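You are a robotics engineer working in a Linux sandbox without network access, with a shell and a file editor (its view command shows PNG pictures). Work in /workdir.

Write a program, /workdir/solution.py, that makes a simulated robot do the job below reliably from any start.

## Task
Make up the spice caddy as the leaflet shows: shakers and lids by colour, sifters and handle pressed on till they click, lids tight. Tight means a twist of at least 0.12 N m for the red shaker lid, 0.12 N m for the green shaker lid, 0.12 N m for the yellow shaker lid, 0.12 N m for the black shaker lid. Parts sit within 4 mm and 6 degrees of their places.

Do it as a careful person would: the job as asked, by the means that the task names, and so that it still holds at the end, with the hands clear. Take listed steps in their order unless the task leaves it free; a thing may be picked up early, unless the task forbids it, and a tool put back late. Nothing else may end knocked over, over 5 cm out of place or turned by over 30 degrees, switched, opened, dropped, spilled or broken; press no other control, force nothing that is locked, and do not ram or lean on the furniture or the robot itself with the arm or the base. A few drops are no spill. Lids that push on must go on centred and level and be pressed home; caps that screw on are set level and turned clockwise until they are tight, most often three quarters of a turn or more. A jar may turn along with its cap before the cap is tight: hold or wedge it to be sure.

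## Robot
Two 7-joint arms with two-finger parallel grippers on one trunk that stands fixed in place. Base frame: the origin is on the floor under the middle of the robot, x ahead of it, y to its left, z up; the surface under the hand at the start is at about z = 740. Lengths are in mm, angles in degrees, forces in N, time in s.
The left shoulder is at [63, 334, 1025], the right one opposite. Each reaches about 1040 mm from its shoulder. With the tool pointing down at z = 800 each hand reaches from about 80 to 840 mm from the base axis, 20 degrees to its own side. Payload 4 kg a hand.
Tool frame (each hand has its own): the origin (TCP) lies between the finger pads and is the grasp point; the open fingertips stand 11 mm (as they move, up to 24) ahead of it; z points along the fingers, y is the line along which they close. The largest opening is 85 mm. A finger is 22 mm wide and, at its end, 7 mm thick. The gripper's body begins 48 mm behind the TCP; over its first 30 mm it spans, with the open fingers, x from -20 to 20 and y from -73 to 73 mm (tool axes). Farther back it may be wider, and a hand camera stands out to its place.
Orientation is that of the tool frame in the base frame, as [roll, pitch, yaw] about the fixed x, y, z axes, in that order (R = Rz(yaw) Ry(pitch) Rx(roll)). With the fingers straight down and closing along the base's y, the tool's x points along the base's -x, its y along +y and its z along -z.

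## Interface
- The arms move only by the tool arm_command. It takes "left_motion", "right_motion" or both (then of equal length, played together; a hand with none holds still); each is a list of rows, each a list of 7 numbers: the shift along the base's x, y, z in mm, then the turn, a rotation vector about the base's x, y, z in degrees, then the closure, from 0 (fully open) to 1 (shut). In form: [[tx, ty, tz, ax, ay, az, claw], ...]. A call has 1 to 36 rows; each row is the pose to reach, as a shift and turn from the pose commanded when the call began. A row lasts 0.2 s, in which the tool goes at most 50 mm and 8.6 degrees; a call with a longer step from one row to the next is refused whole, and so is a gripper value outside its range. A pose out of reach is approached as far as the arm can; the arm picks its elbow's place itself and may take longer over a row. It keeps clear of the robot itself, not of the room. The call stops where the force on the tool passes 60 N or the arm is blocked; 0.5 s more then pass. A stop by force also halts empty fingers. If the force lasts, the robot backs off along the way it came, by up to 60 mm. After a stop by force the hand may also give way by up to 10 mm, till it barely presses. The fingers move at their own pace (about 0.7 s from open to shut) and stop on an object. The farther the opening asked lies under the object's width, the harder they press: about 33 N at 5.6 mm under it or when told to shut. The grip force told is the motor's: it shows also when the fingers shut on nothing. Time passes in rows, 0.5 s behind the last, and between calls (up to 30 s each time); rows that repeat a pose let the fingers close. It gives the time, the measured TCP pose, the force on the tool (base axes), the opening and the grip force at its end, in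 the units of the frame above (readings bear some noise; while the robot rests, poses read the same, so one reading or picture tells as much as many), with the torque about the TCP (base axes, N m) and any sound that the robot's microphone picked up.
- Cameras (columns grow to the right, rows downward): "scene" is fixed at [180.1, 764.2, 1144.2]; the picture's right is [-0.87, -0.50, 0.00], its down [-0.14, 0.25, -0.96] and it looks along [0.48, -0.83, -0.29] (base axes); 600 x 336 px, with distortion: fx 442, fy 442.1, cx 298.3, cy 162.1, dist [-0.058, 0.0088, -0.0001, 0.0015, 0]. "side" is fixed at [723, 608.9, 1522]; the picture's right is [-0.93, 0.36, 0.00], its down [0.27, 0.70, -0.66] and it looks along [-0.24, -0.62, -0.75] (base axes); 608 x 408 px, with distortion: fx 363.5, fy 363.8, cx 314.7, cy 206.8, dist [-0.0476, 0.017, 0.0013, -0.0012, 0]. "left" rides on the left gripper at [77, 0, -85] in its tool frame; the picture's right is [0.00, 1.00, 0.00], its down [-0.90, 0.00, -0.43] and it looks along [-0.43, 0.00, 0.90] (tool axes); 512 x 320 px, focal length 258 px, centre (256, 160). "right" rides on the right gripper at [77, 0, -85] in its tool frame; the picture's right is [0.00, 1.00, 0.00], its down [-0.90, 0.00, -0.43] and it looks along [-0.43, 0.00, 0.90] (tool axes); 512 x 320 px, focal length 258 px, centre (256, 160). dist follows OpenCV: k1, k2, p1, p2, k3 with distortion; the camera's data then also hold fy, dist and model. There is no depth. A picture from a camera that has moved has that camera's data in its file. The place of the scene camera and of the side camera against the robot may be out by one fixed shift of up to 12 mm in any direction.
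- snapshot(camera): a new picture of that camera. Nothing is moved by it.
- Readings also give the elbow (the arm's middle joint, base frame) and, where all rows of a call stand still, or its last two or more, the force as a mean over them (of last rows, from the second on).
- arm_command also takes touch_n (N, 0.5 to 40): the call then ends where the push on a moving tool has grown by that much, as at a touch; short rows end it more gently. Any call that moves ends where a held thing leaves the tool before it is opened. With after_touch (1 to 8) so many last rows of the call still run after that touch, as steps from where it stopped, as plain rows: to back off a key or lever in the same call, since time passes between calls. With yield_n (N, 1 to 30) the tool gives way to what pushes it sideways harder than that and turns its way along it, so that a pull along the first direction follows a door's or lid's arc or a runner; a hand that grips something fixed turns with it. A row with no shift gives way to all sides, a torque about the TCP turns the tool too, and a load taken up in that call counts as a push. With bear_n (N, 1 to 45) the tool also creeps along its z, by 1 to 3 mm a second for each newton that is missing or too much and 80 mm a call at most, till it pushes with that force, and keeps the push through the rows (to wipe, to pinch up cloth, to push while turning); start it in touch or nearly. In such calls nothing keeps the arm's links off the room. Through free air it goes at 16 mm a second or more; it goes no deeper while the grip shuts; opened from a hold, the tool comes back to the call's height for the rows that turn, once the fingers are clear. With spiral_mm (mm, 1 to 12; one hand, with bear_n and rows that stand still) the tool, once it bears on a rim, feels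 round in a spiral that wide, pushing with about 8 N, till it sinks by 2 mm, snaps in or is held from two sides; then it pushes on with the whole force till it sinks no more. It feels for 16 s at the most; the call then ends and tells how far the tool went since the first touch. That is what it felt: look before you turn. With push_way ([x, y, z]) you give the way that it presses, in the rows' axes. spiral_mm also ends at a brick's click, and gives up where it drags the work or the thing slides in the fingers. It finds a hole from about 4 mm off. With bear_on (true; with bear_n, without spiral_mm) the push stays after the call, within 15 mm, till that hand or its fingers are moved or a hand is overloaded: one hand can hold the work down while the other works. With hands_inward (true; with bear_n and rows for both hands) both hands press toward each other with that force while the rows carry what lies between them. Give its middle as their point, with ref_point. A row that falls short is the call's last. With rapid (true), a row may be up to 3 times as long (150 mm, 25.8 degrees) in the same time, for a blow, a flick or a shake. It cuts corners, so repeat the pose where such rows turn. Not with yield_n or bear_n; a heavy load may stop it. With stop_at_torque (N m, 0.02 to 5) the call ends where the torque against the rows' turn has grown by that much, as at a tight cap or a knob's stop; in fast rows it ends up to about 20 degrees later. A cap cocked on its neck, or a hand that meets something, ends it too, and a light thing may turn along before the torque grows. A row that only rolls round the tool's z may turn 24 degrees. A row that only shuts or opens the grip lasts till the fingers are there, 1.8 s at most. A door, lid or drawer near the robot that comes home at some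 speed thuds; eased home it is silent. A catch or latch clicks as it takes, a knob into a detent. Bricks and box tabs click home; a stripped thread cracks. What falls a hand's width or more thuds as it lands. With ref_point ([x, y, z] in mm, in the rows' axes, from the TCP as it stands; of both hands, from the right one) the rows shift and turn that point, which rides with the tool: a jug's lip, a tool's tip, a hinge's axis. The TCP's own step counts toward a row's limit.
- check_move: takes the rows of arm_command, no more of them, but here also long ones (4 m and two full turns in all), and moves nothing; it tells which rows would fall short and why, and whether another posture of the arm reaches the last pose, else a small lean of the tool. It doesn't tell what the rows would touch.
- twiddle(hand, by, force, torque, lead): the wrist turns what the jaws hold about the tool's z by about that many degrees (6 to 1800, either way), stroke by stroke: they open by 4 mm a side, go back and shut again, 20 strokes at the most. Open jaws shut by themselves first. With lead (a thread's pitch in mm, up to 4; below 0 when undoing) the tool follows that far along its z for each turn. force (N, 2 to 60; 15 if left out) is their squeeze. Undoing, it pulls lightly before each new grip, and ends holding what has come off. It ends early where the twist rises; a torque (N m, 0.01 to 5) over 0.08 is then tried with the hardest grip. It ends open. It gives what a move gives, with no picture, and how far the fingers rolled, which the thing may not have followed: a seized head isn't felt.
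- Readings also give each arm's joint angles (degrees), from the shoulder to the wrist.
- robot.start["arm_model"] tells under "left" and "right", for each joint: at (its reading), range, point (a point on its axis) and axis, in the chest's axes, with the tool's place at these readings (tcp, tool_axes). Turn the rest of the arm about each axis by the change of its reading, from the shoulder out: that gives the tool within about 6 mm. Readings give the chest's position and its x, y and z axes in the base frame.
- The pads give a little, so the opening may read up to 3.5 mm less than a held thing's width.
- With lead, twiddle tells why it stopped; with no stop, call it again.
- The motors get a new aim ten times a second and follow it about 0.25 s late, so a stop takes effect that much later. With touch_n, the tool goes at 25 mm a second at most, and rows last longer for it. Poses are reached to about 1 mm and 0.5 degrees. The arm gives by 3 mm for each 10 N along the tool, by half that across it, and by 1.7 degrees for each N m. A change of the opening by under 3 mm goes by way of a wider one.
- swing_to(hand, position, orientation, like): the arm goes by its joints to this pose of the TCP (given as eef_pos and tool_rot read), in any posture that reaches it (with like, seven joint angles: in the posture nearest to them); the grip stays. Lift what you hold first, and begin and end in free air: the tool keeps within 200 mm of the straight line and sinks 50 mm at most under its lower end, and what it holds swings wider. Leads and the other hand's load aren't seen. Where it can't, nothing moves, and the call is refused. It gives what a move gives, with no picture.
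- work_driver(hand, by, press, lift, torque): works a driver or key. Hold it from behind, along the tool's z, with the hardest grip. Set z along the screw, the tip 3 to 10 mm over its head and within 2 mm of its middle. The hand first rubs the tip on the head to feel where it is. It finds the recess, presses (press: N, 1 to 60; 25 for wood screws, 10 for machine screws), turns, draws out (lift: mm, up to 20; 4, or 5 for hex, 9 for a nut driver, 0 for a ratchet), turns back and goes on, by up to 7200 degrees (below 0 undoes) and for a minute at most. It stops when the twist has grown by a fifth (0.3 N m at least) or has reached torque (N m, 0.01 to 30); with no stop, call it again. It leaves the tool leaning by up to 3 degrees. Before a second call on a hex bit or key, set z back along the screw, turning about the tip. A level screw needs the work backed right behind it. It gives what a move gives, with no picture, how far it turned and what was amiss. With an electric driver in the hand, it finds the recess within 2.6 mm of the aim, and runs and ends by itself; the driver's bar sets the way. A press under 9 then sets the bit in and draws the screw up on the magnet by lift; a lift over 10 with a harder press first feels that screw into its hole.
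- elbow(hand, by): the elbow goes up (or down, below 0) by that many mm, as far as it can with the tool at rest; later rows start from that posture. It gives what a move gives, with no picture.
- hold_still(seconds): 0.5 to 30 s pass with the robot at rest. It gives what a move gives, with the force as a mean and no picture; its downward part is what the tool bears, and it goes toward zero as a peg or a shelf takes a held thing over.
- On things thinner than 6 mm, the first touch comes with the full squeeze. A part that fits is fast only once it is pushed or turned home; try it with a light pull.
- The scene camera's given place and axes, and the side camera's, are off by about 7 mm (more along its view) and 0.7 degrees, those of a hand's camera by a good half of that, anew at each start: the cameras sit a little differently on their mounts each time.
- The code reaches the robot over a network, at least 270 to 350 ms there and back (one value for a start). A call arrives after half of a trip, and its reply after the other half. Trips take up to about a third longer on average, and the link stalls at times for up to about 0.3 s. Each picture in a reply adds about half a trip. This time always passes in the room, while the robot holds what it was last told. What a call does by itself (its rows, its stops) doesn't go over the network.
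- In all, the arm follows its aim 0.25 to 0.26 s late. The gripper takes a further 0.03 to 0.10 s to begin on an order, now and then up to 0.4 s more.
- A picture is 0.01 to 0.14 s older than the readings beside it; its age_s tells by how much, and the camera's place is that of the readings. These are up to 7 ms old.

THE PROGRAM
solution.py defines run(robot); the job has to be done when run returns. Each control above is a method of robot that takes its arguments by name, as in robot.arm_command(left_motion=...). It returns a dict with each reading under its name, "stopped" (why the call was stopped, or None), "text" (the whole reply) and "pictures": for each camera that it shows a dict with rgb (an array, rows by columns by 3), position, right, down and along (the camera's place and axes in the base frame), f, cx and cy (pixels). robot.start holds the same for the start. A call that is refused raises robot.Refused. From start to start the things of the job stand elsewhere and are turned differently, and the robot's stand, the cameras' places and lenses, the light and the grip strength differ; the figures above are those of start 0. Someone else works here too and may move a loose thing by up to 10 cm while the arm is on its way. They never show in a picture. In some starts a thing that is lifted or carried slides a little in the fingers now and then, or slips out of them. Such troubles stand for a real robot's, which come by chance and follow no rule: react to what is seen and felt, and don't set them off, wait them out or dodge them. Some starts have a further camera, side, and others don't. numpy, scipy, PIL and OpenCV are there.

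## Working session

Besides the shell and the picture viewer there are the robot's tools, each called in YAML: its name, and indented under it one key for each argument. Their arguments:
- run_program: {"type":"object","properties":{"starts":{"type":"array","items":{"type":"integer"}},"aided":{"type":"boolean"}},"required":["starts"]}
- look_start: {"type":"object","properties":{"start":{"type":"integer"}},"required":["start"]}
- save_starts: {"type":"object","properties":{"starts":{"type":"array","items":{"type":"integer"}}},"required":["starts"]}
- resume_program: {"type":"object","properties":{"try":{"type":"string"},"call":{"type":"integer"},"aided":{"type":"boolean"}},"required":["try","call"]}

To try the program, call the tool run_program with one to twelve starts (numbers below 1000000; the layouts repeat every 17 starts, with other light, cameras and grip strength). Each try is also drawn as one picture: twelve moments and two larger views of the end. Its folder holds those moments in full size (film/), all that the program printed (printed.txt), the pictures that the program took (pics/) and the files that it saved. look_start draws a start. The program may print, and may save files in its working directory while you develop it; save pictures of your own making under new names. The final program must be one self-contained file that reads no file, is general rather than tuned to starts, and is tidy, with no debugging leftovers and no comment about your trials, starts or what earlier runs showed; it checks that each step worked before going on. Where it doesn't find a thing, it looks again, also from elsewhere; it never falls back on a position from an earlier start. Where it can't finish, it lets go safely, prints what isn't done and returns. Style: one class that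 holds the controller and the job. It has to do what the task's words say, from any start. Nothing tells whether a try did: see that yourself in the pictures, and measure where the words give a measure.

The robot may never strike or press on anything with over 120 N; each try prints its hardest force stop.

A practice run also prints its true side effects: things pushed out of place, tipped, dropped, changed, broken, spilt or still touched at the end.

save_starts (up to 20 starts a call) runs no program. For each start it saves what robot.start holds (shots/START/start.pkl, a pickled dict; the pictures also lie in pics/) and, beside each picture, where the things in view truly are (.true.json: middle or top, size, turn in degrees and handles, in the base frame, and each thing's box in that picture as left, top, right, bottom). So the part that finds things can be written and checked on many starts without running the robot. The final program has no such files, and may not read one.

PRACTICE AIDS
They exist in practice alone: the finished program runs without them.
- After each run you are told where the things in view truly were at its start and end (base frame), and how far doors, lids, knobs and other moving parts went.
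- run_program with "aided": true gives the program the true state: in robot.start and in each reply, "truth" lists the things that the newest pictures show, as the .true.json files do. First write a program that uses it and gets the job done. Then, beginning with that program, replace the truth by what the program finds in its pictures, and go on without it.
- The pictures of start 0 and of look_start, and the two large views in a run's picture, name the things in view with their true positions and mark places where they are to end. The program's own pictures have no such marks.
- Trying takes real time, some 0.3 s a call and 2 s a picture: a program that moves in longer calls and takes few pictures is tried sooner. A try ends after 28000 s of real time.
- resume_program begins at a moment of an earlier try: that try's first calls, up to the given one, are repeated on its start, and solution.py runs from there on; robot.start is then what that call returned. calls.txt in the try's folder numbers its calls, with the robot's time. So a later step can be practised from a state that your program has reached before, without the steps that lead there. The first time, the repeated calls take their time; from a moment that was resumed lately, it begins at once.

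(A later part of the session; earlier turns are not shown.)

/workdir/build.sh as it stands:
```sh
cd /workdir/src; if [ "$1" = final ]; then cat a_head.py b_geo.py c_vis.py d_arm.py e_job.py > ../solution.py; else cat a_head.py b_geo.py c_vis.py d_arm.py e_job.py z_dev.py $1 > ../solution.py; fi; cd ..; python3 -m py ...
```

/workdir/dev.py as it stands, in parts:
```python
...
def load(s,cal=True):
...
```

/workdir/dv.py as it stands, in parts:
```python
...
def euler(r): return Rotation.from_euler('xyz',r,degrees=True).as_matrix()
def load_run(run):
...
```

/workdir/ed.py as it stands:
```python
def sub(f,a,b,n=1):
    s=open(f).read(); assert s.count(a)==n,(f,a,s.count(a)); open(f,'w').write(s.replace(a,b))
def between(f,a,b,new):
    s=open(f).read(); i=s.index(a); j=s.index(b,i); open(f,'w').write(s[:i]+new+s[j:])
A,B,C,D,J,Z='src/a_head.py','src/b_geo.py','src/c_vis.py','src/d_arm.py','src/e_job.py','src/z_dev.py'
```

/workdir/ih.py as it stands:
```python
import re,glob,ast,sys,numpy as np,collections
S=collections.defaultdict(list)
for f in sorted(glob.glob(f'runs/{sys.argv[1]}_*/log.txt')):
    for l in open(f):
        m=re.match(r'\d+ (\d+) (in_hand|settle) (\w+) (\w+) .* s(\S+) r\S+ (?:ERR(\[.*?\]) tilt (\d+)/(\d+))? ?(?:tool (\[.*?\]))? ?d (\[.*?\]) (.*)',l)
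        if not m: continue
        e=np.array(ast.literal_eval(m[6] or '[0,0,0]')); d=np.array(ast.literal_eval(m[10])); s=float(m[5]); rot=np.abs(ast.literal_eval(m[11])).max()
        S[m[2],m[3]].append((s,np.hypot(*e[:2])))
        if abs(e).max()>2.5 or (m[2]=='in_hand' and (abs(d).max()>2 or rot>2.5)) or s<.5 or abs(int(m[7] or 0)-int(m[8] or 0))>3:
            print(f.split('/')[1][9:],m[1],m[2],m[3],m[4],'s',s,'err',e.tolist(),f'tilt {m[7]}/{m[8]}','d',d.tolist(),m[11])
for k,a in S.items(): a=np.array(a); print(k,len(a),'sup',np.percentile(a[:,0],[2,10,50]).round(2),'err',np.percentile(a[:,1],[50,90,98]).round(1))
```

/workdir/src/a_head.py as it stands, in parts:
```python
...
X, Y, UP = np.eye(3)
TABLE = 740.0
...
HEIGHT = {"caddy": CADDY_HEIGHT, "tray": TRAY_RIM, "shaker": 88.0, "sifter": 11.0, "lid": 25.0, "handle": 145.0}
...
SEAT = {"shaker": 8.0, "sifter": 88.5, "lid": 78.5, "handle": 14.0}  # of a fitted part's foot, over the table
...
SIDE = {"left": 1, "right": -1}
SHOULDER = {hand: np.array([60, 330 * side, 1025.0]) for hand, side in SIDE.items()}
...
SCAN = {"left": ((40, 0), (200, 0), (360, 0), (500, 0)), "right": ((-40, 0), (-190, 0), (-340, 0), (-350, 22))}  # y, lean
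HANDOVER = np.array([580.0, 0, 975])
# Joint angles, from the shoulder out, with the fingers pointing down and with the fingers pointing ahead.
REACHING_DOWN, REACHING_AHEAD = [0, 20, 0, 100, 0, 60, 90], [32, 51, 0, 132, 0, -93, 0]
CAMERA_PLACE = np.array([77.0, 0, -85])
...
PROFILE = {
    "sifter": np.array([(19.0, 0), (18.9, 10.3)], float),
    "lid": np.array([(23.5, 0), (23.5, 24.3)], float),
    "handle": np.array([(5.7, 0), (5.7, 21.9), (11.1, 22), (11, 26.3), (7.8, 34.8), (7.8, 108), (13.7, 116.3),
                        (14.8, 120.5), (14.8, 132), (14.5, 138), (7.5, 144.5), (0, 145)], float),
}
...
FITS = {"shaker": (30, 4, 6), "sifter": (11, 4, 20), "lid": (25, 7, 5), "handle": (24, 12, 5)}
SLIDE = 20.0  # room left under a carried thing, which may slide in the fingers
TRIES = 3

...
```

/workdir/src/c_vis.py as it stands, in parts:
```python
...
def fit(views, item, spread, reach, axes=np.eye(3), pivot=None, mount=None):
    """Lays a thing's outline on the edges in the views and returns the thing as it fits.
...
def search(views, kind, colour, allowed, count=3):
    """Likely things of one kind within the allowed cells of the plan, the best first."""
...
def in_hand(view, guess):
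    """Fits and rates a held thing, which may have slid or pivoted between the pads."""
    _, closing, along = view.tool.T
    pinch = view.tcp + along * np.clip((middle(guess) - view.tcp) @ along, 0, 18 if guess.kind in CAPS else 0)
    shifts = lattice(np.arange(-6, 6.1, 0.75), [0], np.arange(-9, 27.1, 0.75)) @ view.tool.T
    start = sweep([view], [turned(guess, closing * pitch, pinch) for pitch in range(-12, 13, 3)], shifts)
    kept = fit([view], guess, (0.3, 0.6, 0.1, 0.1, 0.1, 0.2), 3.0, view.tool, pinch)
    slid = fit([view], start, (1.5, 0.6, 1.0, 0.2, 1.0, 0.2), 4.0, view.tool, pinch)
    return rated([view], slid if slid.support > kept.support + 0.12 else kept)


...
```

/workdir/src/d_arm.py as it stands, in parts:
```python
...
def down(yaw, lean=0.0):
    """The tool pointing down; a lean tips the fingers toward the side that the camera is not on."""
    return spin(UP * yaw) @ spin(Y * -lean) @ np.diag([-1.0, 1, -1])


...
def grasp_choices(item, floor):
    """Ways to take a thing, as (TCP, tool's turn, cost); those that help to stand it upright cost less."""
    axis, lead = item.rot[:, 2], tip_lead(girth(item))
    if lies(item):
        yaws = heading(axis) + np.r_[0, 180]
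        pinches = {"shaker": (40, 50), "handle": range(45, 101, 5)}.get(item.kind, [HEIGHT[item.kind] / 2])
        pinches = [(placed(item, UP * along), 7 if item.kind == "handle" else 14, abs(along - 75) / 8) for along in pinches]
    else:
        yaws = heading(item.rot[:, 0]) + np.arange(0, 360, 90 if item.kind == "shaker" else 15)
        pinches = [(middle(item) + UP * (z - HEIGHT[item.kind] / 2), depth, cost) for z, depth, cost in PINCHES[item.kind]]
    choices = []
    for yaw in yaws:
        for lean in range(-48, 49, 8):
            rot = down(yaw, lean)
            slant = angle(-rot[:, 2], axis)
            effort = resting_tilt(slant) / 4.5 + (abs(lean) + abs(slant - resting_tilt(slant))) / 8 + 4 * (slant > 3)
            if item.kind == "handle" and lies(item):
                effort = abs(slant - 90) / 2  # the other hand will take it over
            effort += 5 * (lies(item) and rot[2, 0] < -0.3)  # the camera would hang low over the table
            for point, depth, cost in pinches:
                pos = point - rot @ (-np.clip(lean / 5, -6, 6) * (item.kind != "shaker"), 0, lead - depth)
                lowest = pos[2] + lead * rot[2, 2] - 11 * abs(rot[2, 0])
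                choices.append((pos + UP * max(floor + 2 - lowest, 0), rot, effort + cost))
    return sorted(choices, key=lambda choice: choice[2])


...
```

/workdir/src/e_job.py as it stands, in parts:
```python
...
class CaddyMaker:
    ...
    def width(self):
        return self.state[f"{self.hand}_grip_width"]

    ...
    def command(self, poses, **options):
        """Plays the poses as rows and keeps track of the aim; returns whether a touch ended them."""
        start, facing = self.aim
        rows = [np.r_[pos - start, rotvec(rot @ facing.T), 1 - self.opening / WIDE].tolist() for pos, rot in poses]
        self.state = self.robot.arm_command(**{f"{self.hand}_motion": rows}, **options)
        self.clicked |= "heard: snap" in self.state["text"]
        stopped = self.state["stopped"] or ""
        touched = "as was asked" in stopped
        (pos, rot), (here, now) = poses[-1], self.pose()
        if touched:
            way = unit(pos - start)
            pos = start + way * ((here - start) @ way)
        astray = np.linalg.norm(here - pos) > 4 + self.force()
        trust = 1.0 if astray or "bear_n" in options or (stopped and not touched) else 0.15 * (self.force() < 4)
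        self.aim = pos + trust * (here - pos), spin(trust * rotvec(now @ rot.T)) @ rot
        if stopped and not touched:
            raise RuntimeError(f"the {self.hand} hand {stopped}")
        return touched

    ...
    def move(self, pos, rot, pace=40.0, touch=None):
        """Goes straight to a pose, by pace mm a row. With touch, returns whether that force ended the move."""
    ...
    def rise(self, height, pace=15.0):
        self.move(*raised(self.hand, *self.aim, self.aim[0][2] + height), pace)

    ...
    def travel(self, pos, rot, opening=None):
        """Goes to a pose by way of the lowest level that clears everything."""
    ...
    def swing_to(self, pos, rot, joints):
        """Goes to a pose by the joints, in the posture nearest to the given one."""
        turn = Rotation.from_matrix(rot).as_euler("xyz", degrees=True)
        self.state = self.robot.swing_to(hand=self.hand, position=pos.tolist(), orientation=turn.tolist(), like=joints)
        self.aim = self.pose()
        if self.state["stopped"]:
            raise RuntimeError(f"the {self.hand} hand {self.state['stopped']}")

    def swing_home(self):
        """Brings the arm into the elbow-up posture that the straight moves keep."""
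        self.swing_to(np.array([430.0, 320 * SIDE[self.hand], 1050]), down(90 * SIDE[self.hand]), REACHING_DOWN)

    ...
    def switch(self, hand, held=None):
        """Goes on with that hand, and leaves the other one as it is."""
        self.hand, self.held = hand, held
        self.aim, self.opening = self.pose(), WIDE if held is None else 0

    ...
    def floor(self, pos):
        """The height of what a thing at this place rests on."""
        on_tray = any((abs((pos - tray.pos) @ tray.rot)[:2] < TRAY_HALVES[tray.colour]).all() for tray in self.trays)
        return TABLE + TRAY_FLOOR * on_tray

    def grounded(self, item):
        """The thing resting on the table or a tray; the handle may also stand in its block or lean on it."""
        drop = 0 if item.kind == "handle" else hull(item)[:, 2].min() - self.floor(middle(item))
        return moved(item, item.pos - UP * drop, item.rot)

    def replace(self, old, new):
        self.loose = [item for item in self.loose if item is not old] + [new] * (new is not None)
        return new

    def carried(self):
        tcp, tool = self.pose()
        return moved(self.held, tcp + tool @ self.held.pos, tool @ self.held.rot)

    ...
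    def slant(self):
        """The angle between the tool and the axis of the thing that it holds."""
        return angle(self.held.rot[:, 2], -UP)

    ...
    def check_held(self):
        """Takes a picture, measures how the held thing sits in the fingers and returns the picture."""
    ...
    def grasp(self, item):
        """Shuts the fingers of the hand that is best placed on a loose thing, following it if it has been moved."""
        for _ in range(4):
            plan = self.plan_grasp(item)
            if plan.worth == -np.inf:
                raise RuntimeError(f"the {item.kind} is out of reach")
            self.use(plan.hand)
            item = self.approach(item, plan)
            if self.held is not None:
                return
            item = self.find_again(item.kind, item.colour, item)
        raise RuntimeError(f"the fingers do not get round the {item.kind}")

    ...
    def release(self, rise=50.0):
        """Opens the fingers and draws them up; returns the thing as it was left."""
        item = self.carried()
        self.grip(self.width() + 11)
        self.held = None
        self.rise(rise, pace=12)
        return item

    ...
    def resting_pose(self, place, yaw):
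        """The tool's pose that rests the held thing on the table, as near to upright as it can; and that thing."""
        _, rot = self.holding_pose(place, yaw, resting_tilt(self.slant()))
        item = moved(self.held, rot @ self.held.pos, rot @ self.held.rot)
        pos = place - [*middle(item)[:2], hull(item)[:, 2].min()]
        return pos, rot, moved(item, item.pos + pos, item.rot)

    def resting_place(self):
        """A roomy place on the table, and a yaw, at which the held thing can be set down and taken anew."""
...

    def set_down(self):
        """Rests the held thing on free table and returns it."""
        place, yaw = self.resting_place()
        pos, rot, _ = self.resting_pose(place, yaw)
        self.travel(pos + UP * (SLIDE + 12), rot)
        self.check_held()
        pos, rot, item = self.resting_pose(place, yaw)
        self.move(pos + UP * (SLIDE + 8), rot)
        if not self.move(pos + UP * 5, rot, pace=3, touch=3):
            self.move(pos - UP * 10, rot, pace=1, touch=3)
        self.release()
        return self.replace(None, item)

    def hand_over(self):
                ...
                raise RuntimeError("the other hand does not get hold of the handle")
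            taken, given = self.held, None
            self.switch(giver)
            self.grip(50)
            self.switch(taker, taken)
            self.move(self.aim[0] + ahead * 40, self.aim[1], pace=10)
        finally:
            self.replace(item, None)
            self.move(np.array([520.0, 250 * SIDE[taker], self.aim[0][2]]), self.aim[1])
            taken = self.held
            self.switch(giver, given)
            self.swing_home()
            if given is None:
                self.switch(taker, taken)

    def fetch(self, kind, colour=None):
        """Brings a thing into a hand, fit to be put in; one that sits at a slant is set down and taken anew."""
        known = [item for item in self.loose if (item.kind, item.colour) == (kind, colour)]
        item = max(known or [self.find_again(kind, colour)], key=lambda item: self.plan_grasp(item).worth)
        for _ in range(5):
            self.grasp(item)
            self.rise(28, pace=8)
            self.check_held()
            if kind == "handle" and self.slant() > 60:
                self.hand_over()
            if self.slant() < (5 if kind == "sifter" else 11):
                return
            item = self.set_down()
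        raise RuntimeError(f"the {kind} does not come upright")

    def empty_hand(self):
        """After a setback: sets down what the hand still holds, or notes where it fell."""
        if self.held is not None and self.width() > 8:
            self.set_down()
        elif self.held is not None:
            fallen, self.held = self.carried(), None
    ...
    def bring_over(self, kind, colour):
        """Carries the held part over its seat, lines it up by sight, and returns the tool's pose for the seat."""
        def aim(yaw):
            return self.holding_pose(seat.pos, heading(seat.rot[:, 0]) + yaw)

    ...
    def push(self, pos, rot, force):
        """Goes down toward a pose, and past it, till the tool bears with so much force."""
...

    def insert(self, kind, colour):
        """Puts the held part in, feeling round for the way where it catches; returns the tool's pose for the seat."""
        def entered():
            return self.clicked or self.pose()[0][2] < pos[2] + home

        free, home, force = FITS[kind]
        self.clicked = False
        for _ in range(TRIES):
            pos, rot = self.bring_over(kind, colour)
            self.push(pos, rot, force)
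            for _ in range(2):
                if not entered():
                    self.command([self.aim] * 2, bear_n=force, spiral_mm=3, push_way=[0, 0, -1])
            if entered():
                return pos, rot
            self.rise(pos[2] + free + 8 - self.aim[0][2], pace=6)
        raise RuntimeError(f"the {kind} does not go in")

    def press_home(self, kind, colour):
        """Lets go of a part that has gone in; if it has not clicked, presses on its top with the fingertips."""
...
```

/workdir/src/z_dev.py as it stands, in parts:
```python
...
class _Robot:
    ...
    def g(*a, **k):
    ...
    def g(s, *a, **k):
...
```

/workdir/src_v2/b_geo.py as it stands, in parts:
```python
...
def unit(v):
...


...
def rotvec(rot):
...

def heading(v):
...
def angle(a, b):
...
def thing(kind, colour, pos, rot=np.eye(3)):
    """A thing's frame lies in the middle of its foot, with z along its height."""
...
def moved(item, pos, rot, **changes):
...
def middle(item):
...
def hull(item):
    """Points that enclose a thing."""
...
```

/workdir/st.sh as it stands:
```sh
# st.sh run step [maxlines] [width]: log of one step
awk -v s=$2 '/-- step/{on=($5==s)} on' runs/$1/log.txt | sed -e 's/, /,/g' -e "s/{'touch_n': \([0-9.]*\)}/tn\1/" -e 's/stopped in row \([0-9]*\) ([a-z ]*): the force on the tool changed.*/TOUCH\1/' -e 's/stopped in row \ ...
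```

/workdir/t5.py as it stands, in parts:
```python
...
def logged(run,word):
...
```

```bash
cd /workdir && python3 - <<'E'
from ed import *
sub(A,'HANDOVER = np.array([580.0, 0, 975])','HANDOVER = {giver: np.array([550, -150 * side, 975.0]) for giver, side in SIDE.items()}')
sub(A,'[32, 51, 0, 132, 0, -93, 0]','[44, 52, 0, 120, 0, -81, 0]')
sub(A,'TRIES = 3','FAULTS = ("passed its limit", "blocked", "left the tool")  # words of the robot for a move that went wrong\nTRIES = 3')
sub(D,'''                effort = abs(slant - 90) / 2  # the other hand will take it over
''','''                effort = abs(slant - 90) / 2 + 30 * (axis @ rot[:, 0] < 0)  # to hand it over, knob toward the camera
''')
sub(J,'''        if stopped and not touched:
            raise RuntimeError(f"the {self.hand} hand {stopped}")
''','''        if any(fault in stopped for fault in FAULTS):
            raise RuntimeError(f"the {self.hand} hand {stopped}")
''')
between(J,'    def set_down(','        try:\n            item = self.approach','''    def land(self):
        """Lowers the held thing till it rests on something, lets go of it and returns it."""
        (pos, rot), item = self.aim, self.carried()
        pos = pos - UP * (hull(item)[:, 2].min() - self.floor(middle(item)))
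        if not self.move(pos + UP * 5, rot, pace=3, touch=3):
            self.move(pos - UP * 10, rot, pace=1, touch=3)
        return self.replace(None, self.grounded(self.release()))

    def set_down(self):
        """Rests the held thing on free table and returns it."""
        place, yaw = self.resting_place()
        pos, rot, _ = self.resting_pose(place, yaw)
        self.travel(pos + UP * (SLIDE + 12), rot)
        self.check_held()
        pos, rot, _ = self.resting_pose(place, yaw)
        self.move(pos + UP * (SLIDE + 8), rot)
        return self.land()

    def hand_over(self):
        """Holds a handle that was taken lying upright, for the other hand to take it by the knob."""
        giver, taker = sorted(SIDE, key=lambda hand: hand != self.hand)
        ahead = unit((HANDOVER[giver] - SHOULDER[giver]) * (1, 1, 0))
        self.travel(SHOULDER[giver] + ahead * 450 + UP * 25, down(heading(-ahead)))
        try:
            self.swing_to(HANDOVER[giver], np.c_[UP, np.cross(ahead, UP), ahead], REACHING_AHEAD)
            self.check_held()
        except (RuntimeError, self.robot.Refused):
            self.swing_home()
            raise
        given, item = self.held, self.replace(None, self.carried())
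        self.switch(taker)
''')
sub(J,'np.array([520.0, 250 * SIDE[taker], self.aim[0][2]])','np.array([520.0, 370 * SIDE[taker], self.aim[0][2]])')
sub(J,'if kind == "handle" and self.slant() > 60:','if kind == "handle" and angle(self.held.rot[:, 2], X) < 25:')
sub(J,'''            self.set_down()
        elif self.held is not None:
''','''            try:
                self.set_down()
            except RuntimeError:
                if self.held is None or self.width() < 8:
                    raise
                self.land()
        elif self.held is not None:
''')
between(J,'        def entered():','            self.rise(pos[2] + free + 8','''        def entered():
            return self.clicked or self.carried().pos[2] < TABLE + SEAT[kind] + home

        free, home, force = FITS[kind]
        self.clicked = False
        for _ in range(TRIES):
            pos, rot = self.bring_over(kind, colour)
            for feeling in (False, False, True, True):
                if feeling:
                    self.command([self.aim] * 2, bear_n=force, spiral_mm=3, push_way=[0, 0, -1])
                else:
                    self.push(pos, rot, force)
                if not entered():
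                    self.check_held()
                if entered():
                    return pos, rot
''')
sub(J,'''        drop = 0 if item.kind == "handle" else hull(item)[:, 2].min() - self.floor(middle(item))
        return moved(item, item.pos - UP * drop, item.rot)''','''        drop = hull(item)[:, 2].min() - self.floor(middle(item))
        return moved(item, item.pos - UP * (min(drop, 0) if item.kind == "handle" else drop), item.rot)''')
E
sh build.sh; sh st.sh 011_start54 15 40 140 | grep -v " [lr] \[" | cut -c1-140; python3 ih.py 011 | grep -v "^55\|^60\|^52\|^63\|^64" | cut -c1-130 | tail -32
```

```text
1502 solution.py
330 -- step 15 fit_handle after call 329
330 == fit_handle
334 settle handle None [636.3,-446.9,746.6] z[0.995,0.048,0.092] y-1.8 s0.62 r0.40 ERR[0.4,-0.5,-3.8] tilt 85/88 d [0.1,5.4,0.4] -0.5
337 settle handle None [637.1,-447.8,746.5] z[0.993,0.057,0.1] y-0.9 s0.59 r0.30 ERR[1.1,-0.7,-3.2] tilt 84/88 d [0.8,-0.9,-0.1] 0.5
338 plan handle [726.7,-442.6,772.5] yaw -177 lean 8 open 34.0 room -1.2 worth -15.7 True
340 in_hand handle None [637,-447.1,774.3] z[0.987,0.049,0.15] y-177.8 s0.78 r0.41 ERR[0.6,-0.6,-2.8] tilt 81/83 tool [-92.8,0.1,12.7] d [-0
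340 == hand_over
344 in_hand handle None [589.7,5.9,882.7] z[-0.008,0,1] y-147.7 s0.74 r0.18 ERR[1.1,0.9,1.2] tilt 0/2 tool [-92.3,0,12.5] d [0.6,0,-0.2] [0,
347 settle handle None [586.3,3.5,883.6] z[0.027,0.021,0.999] y-147.7 s0.76 r0.34 ERR[0.3,0.1,2.1] tilt 2/2 d [-3.4,-2.4,0.9] -0.0
351 settle handle None [586.4,3.5,884.2] z[0.027,0.023,0.999] y-147.7 s0.73 r0.30 ERR[0.3,0.2,1.7] tilt 2/2 d [0.1,0,0.6] 0.0
352 plan handle [588.3,5.1,1026.4] yaw -178 lean 0 open 48.0 room 7.7 worth 14.7 True
360 in_hand handle None [536.4,-15.1,803.1] z[-0.002,0,1] y150.2 s0.45 r0.17 ERR[0.2,-0.1,2.6] tilt 0/1 tool [-1.6,1,141.9] d [0.1,1,0] [-0.
360 settle caddy None [537.4,-14.8,740] z[0,0,1] y15.2 s0.81 r0.41 ERR[0.4,0.2,0] tilt 0/0 d [0.2,0.4,0] -0.1
362 push 1.3
53 233 in_hand lid red s 0.91 err [-0.6, -0.1, 0.8] tilt 3/2 d [-0.2, 0.1, -0.5] [0.0, -2.8, -0.0]
53 291 in_hand lid black s 0.95 err [0.1, -1.0, -1.1] tilt 0/0 d [-0.8, 0.1, -3.8] [0.0, 0.3, -0.0]
54 250 in_hand sifter None s 0.89 err [-0.3, -0.5, -1.1] tilt 3/0 d [-0.6, -0.1, 0.8] [-0.0, -2.9, -0.0]
54 334 settle handle None s 0.62 err [0.4, -0.5, -3.8] tilt 85/88 d [0.1, 5.4, 0.4] -0.5
54 337 settle handle None s 0.59 err [1.1, -0.7, -3.2] tilt 84/88 d [0.8, -0.9, -0.1] 0.5
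54 340 in_hand handle None s 0.78 err [0.6, -0.6, -2.8] tilt 81/83 d [-0.3, 0.1, -1.0] [-0.0, 3.1, 0.1]
54 360 in_hand handle None s 0.45 err [0.2, -0.1, 2.6] tilt 0/1 d [0.1, 1.0, 0.0] [-0.1, 0.0, -0.0]
57 133 settle shaker black s 0.05 err [90.2, -1.3, 0.0] tilt 0/0 d [-6.3, -0.7, 0.0] -11.1
58 233 in_hand sifter None s 0.93 err [0.5, 0.1, 0.6] tilt 3/1 d [0.7, 0.2, -0.9] [0.0, 2.6, -0.0]
62 127 in_hand shaker yellow s 0.97 err [-0.3, -0.0, 0.8] tilt 0/0 d [0.0, 0.3, 3.2] [-0.0, -0.4, 0.0]
62 134 settle shaker black s 0.59 err [2.6, 0.3, -0.0] tilt 0/0 d [2.6, 0.5, -0.0] 1.0
62 178 in_hand sifter None s 0.94 err [0.6, 0.8, 2.3] tilt 3/0 d [0.1, -0.0, -2.2] [0.0, 2.9, -0.0]
62 212 in_hand sifter None s 0.76 err [0.8, 0.2, 1.3] tilt 3/0 d [1.3, 0.1, -1.6] [0.0, 2.6, -0.0]
62 215 in_hand sifter None s 0.96 err [-0.3, 0.1, 0.6] tilt 3/2 d [-0.4, -0.2, 0.7] [0.0, -3.4, -0.0]
65 223 in_hand sifter None s 0.91 err [-0.5, -0.2, 2.1] tilt 3/0 d [2.0, -0.1, -2.5] [0.0, 2.5, -0.0]
67 237 in_hand sifter None s 0.84 err [-1.1, -0.7, -0.5] tilt 3/0 d [-0.8, -0.1, 0.4] [-0.0, -2.7, 0.0]
67 331 settle handle None s 0.7 err [-2.6, 5.3, -2.3] tilt 94/97 d [-1.8, 6.4, 0.8] -0.8
67 349 in_hand handle None s 0.7 err [0.2, 0.2, -0.2] tilt 99/97 d [-0.5, -0.1, -4.0] [0.0, -3.1, -0.1]
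67 379 in_hand handle None s 0.59 err [-0.7, 0.4, -1.7] tilt 88/89 d [-0.1, -0.0, 7.1] [0.0, -2.2, -0.1]
67 393 in_hand handle None s 0.43 err [-2.3, -4.6, -10.4] tilt 77/88 d [-6.5, 0.3, 28.3] [-0.0, -12.3, 0.0]
67 401 in_hand handle None s 0.4 err [0.5, -2.0, -11.5] tilt 90/101 d [-0.0, -0.0, 0.0] [0.0, -0.0, -0.0]
('settle', 'caddy') 184 sup [0.72 0.79 0.91] err [0.5 1.1 1.7]
('settle', 'shaker') 105 sup [0.59 0.68 0.81] err [0.4 0.8 1.4]
('in_hand', 'shaker') 105 sup [0.62 0.74 0.82] err [0.5 1.  1.5]
('settle', 'sifter') 96 sup [0.75 0.8  0.86] err [0.5 0.9 1. ]
('in_hand', 'sifter') 96 sup [0.64 0.72 0.84] err [0.6 1.2 1.6]
('settle', 'lid') 100 sup [0.65 0.71 0.79] err [0.6 1.  1.2]
('in_hand', 'lid') 77 sup [0.69 0.78 0.9 ] err [0.8 1.4 1.9]
('settle', 'handle') 29 sup [0.56 0.61 0.76] err [0.5 0.9 3.3]
('in_hand', 'handle') 20 sup [0.41 0.45 0.74] err [0.7 1.5 4. ]
```

```bash
cd /workdir && cat > bias.py <<'E'
from t5 import *
import collections
S=collections.defaultdict(list)
for run in sorted(r[5:] for r in glob.glob(f'runs/{sys.argv[1]}*')):
    R=pickle.load(open(f'runs/{run}/replies.pkl','rb')); cad={}
    L=open(f'runs/{run}/log.txt').read().split('\n')
    for i,l in enumerate(L):
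        m=re.match(r'\d+ (\d+) (in_hand|settle) (\w+) .* s(\S+) r\S+ ERR(\[.*?\])',l)
        if not m or float(m[4])<.55 or R[int(m[1])-1][0]!='snapshot': continue
        n=int(m[1]); h=R[n-1][1]['camera']; o=R[n-2][2]
        if h+'_tool_rot' not in o: continue
        T=euler(o[h+'_tool_rot']); e=np.array(ast.literal_eval(m[5]))@T
        if abs(e).max()<3 and T[2,2]<-.99: S[m[2],m[3],'hover' if m[2]=='in_hand' and 'caddy' in L[i+1] else ''].append(e)
for k,a in S.items(): print(k,len(a),np.mean(a,0).round(2),np.std(a,0).round(2))
E
python3 bias.py 009; echo; python3 bias.py 011
```

```text
('settle', 'caddy', '') 194 [-0.09  0.02  0.  ] [0.38 0.39 0.  ]
('settle', 'shaker', '') 80 [-0.07 -0.03  0.09] [0.29 0.34 0.1 ]
('in_hand', 'shaker', '') 39 [-0.06 -0.02 -0.  ] [0.35 0.36 0.49]
('in_hand', 'shaker', 'hover') 39 [-0.05 -0.04 -0.17] [0.38 0.26 0.46]
('settle', 'sifter', '') 76 [-0.35 -0.15 -0.46] [0.28 0.34 0.09]
('in_hand', 'sifter', '') 39 [-0.35  0.01 -0.11] [0.54 0.33 0.61]
('in_hand', 'sifter', 'hover') 43 [ 0.04  0.05 -0.3 ] [0.58 0.41 0.68]
('settle', 'lid', '') 83 [-0.17 -0.04 -0.47] [0.34 0.34 0.12]
('in_hand', 'lid', '') 49 [-0.36  0.05  0.03] [0.44 0.31 0.35]
('in_hand', 'lid', 'hover') 66 [-0.34  0.09  0.05] [0.48 0.36 0.48]
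('settle', 'handle', '') 16 [ 0.13  0.02 -0.74] [0.46 0.33 0.68]
('in_hand', 'handle', '') 17 [ 0.18  0.04 -0.35] [0.56 0.31 0.93]
('in_hand', 'handle', 'hover') 4 [-0.03 -0.01 -0.7 ] [0.52 0.33 0.46]

('settle', 'caddy', '') 182 [-0.11 -0.06 -0.  ] [0.45 0.54 0.01]
('settle', 'shaker', '') 98 [-0.18 -0.01  0.08] [0.49 0.31 0.1 ]
('in_hand', 'shaker', '') 50 [-0.27 -0.    0.05] [0.49 0.38 0.35]
('in_hand', 'shaker', 'hover') 49 [-0.25  0.15 -0.02] [0.45 0.39 0.43]
('settle', 'sifter', '') 96 [-0.36 -0.09 -0.54] [0.33 0.36 0.1 ]
('in_hand', 'sifter', '') 48 [-0.44  0.04 -0.24] [0.53 0.36 0.65]
('in_hand', 'sifter', 'hover') 48 [-0.32 -0.08 -0.09] [0.59 0.36 0.69]
('settle', 'lid', '') 99 [-0.33  0.   -0.25] [0.42 0.39 0.34]
('in_hand', 'lid', '') 38 [-0.66  0.01  0.04] [0.48 0.39 0.48]
('in_hand', 'lid', 'hover') 38 [-0.73  0.03  0.27] [0.48 0.32 0.54]
('settle', 'handle', '') 26 [-0.12 -0.06 -0.93] [0.4  0.38 0.75]
('in_hand', 'handle', '') 8 [ 0.02 -0.13  0.38] [0.27 0.49 1.18]
('in_hand', 'handle', 'hover') 5 [-0.19  0.18 -0.6 ] [0.52 0.23 0.19]
```

```bash
cd /workdir && cat > t9.py <<'E'
from t5 import *
D={'sifter':[],'lid':[]}
for run in sorted(r[5:] for r in glob.glob('runs/011*')):
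    V,R=load_run(run); L=[l for l in open(f'runs/{run}/log.txt') if ' in_hand ' in l]
    for l,(n,h) in zip(L,logged(run,'in_hand')):
        m=re.search(r'ERR(\[.*?\]) tilt (\d+)/(\d+)',l)
        if m and h.kind in D and int(m[3])<2 and h.support>.6:
            true=middle(h)-ast.literal_eval(m[1]); v=V[n]; D[h.kind].append((v,thing(h.kind,h.colour,true+v.tool[:,2]*HEIGHT[h.kind]/2,v.tool@np.diag([-1.,1,-1]))))
for kind,opts in (('sifter',[(19,18.9,10.3),(18.9,18.9,10.6),(19,18.7,11),(18.8,18.7,11),(18.8,18.9,10.8),(19,18.5,11)]),('lid',[(23.5,23.5,24.3),(23.3,23.3,24.6),(23.5,23,25),(23.3,23.2,25),(23.5,23.3,25),(23.2,23,25)])):
    for rb,rt,h in opts:
        PROFILE[kind]=np.array([(rb,0),(rt,h)],float); S=[]
        for v,t in D[kind]:
            f=fit([v],t,(1,1,0.05,0,0,0),3.0,v.tool); g=fit([v],t,(1.5,.6,1,.2,1,.2),3.0,v.tool,middle(t)); S.append([f.support,*((f.pos-t.pos)@v.tool)[:2],g.support,*((middle(g)-middle(t))@v.tool)[::2],(rotvec(g.rot@t.rot.T)@v.tool)[1]])
        print(kind,(rb,rt,h),len(S),np.mean(S,0).round(2),np.std(S,0).round(2)[1:])
E
python3 t9.py
```

```text
sifter (19, 18.9, 10.3) 90 [ 0.81 -0.51 -0.04  0.85 -0.33 -0.29  0.03] [0.5  0.35 0.09 0.44 0.3  0.34]
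sifter (18.9, 18.9, 10.6) 90 [ 0.83 -0.32 -0.04  0.86 -0.26 -0.12  0.12] [0.49 0.35 0.09 0.43 0.31 0.34]
sifter (19, 18.7, 11) 90 [ 0.83 -0.24  0.01  0.86 -0.3   0.11 -0.05] [0.48 0.35 0.09 0.42 0.3  0.3 ]
sifter (18.8, 18.7, 11) 90 [ 0.85 -0.15 -0.02  0.87 -0.08 -0.09 -0.04] [0.48 0.35 0.09 0.42 0.32 0.31]
sifter (18.8, 18.9, 10.8) 90 [ 0.83 -0.18 -0.04  0.86 -0.16 -0.03  0.16] [0.49 0.35 0.09 0.43 0.31 0.35]
sifter (19, 18.5, 11) 90 [ 0.8  -0.28  0.    0.84 -0.18 -0.14 -0.32] [0.47 0.35 0.1  0.41 0.31 0.29]
lid (23.5, 23.5, 24.3) 68 [ 0.82 -0.57  0.04  0.91 -0.72  0.19  0.1 ] [0.39 0.35 0.07 0.43 0.39 0.55]
lid (23.3, 23.3, 24.6) 68 [ 0.82 -0.38  0.02  0.91 -0.43  0.06 -0.  ] [0.4  0.33 0.06 0.42 0.38 0.6 ]
lid (23.5, 23, 25) 68 [ 0.78 -0.43  0.03  0.89 -0.64  0.37 -0.45] [0.45 0.36 0.09 0.42 0.39 0.49]
lid (23.3, 23.2, 25) 68 [ 0.78 -0.21  0.01  0.9  -0.48  0.39 -0.13] [0.42 0.35 0.08 0.42 0.38 0.58]
lid (23.5, 23.3, 25) 68 [ 0.71 -0.3  -0.02  0.89 -0.8   0.72 -0.14] [0.45 0.36 0.08 0.44 0.41 0.56]
lid (23.2, 23, 25) 68 [ 0.82 -0.26  0.02  0.89 -0.24  0.03 -0.27] [0.41 0.35 0.08 0.41 0.38 0.55]
```

```bash
cd /workdir && python3 - <<'E'
from ed import *
sub(A,'(19.0, 0), (18.9, 10.3)','(18.8, 0), (18.7, 11)')
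sub(A,'(23.5, 0), (23.5, 24.3)','(23.2, 0), (23.1, 24.9)')
sub(C,'slid.support > kept.support + 0.12','slid.support > max(kept.support + 0.12, 0.5)')
E
sh build.sh
```

```text
1502 solution.py
```

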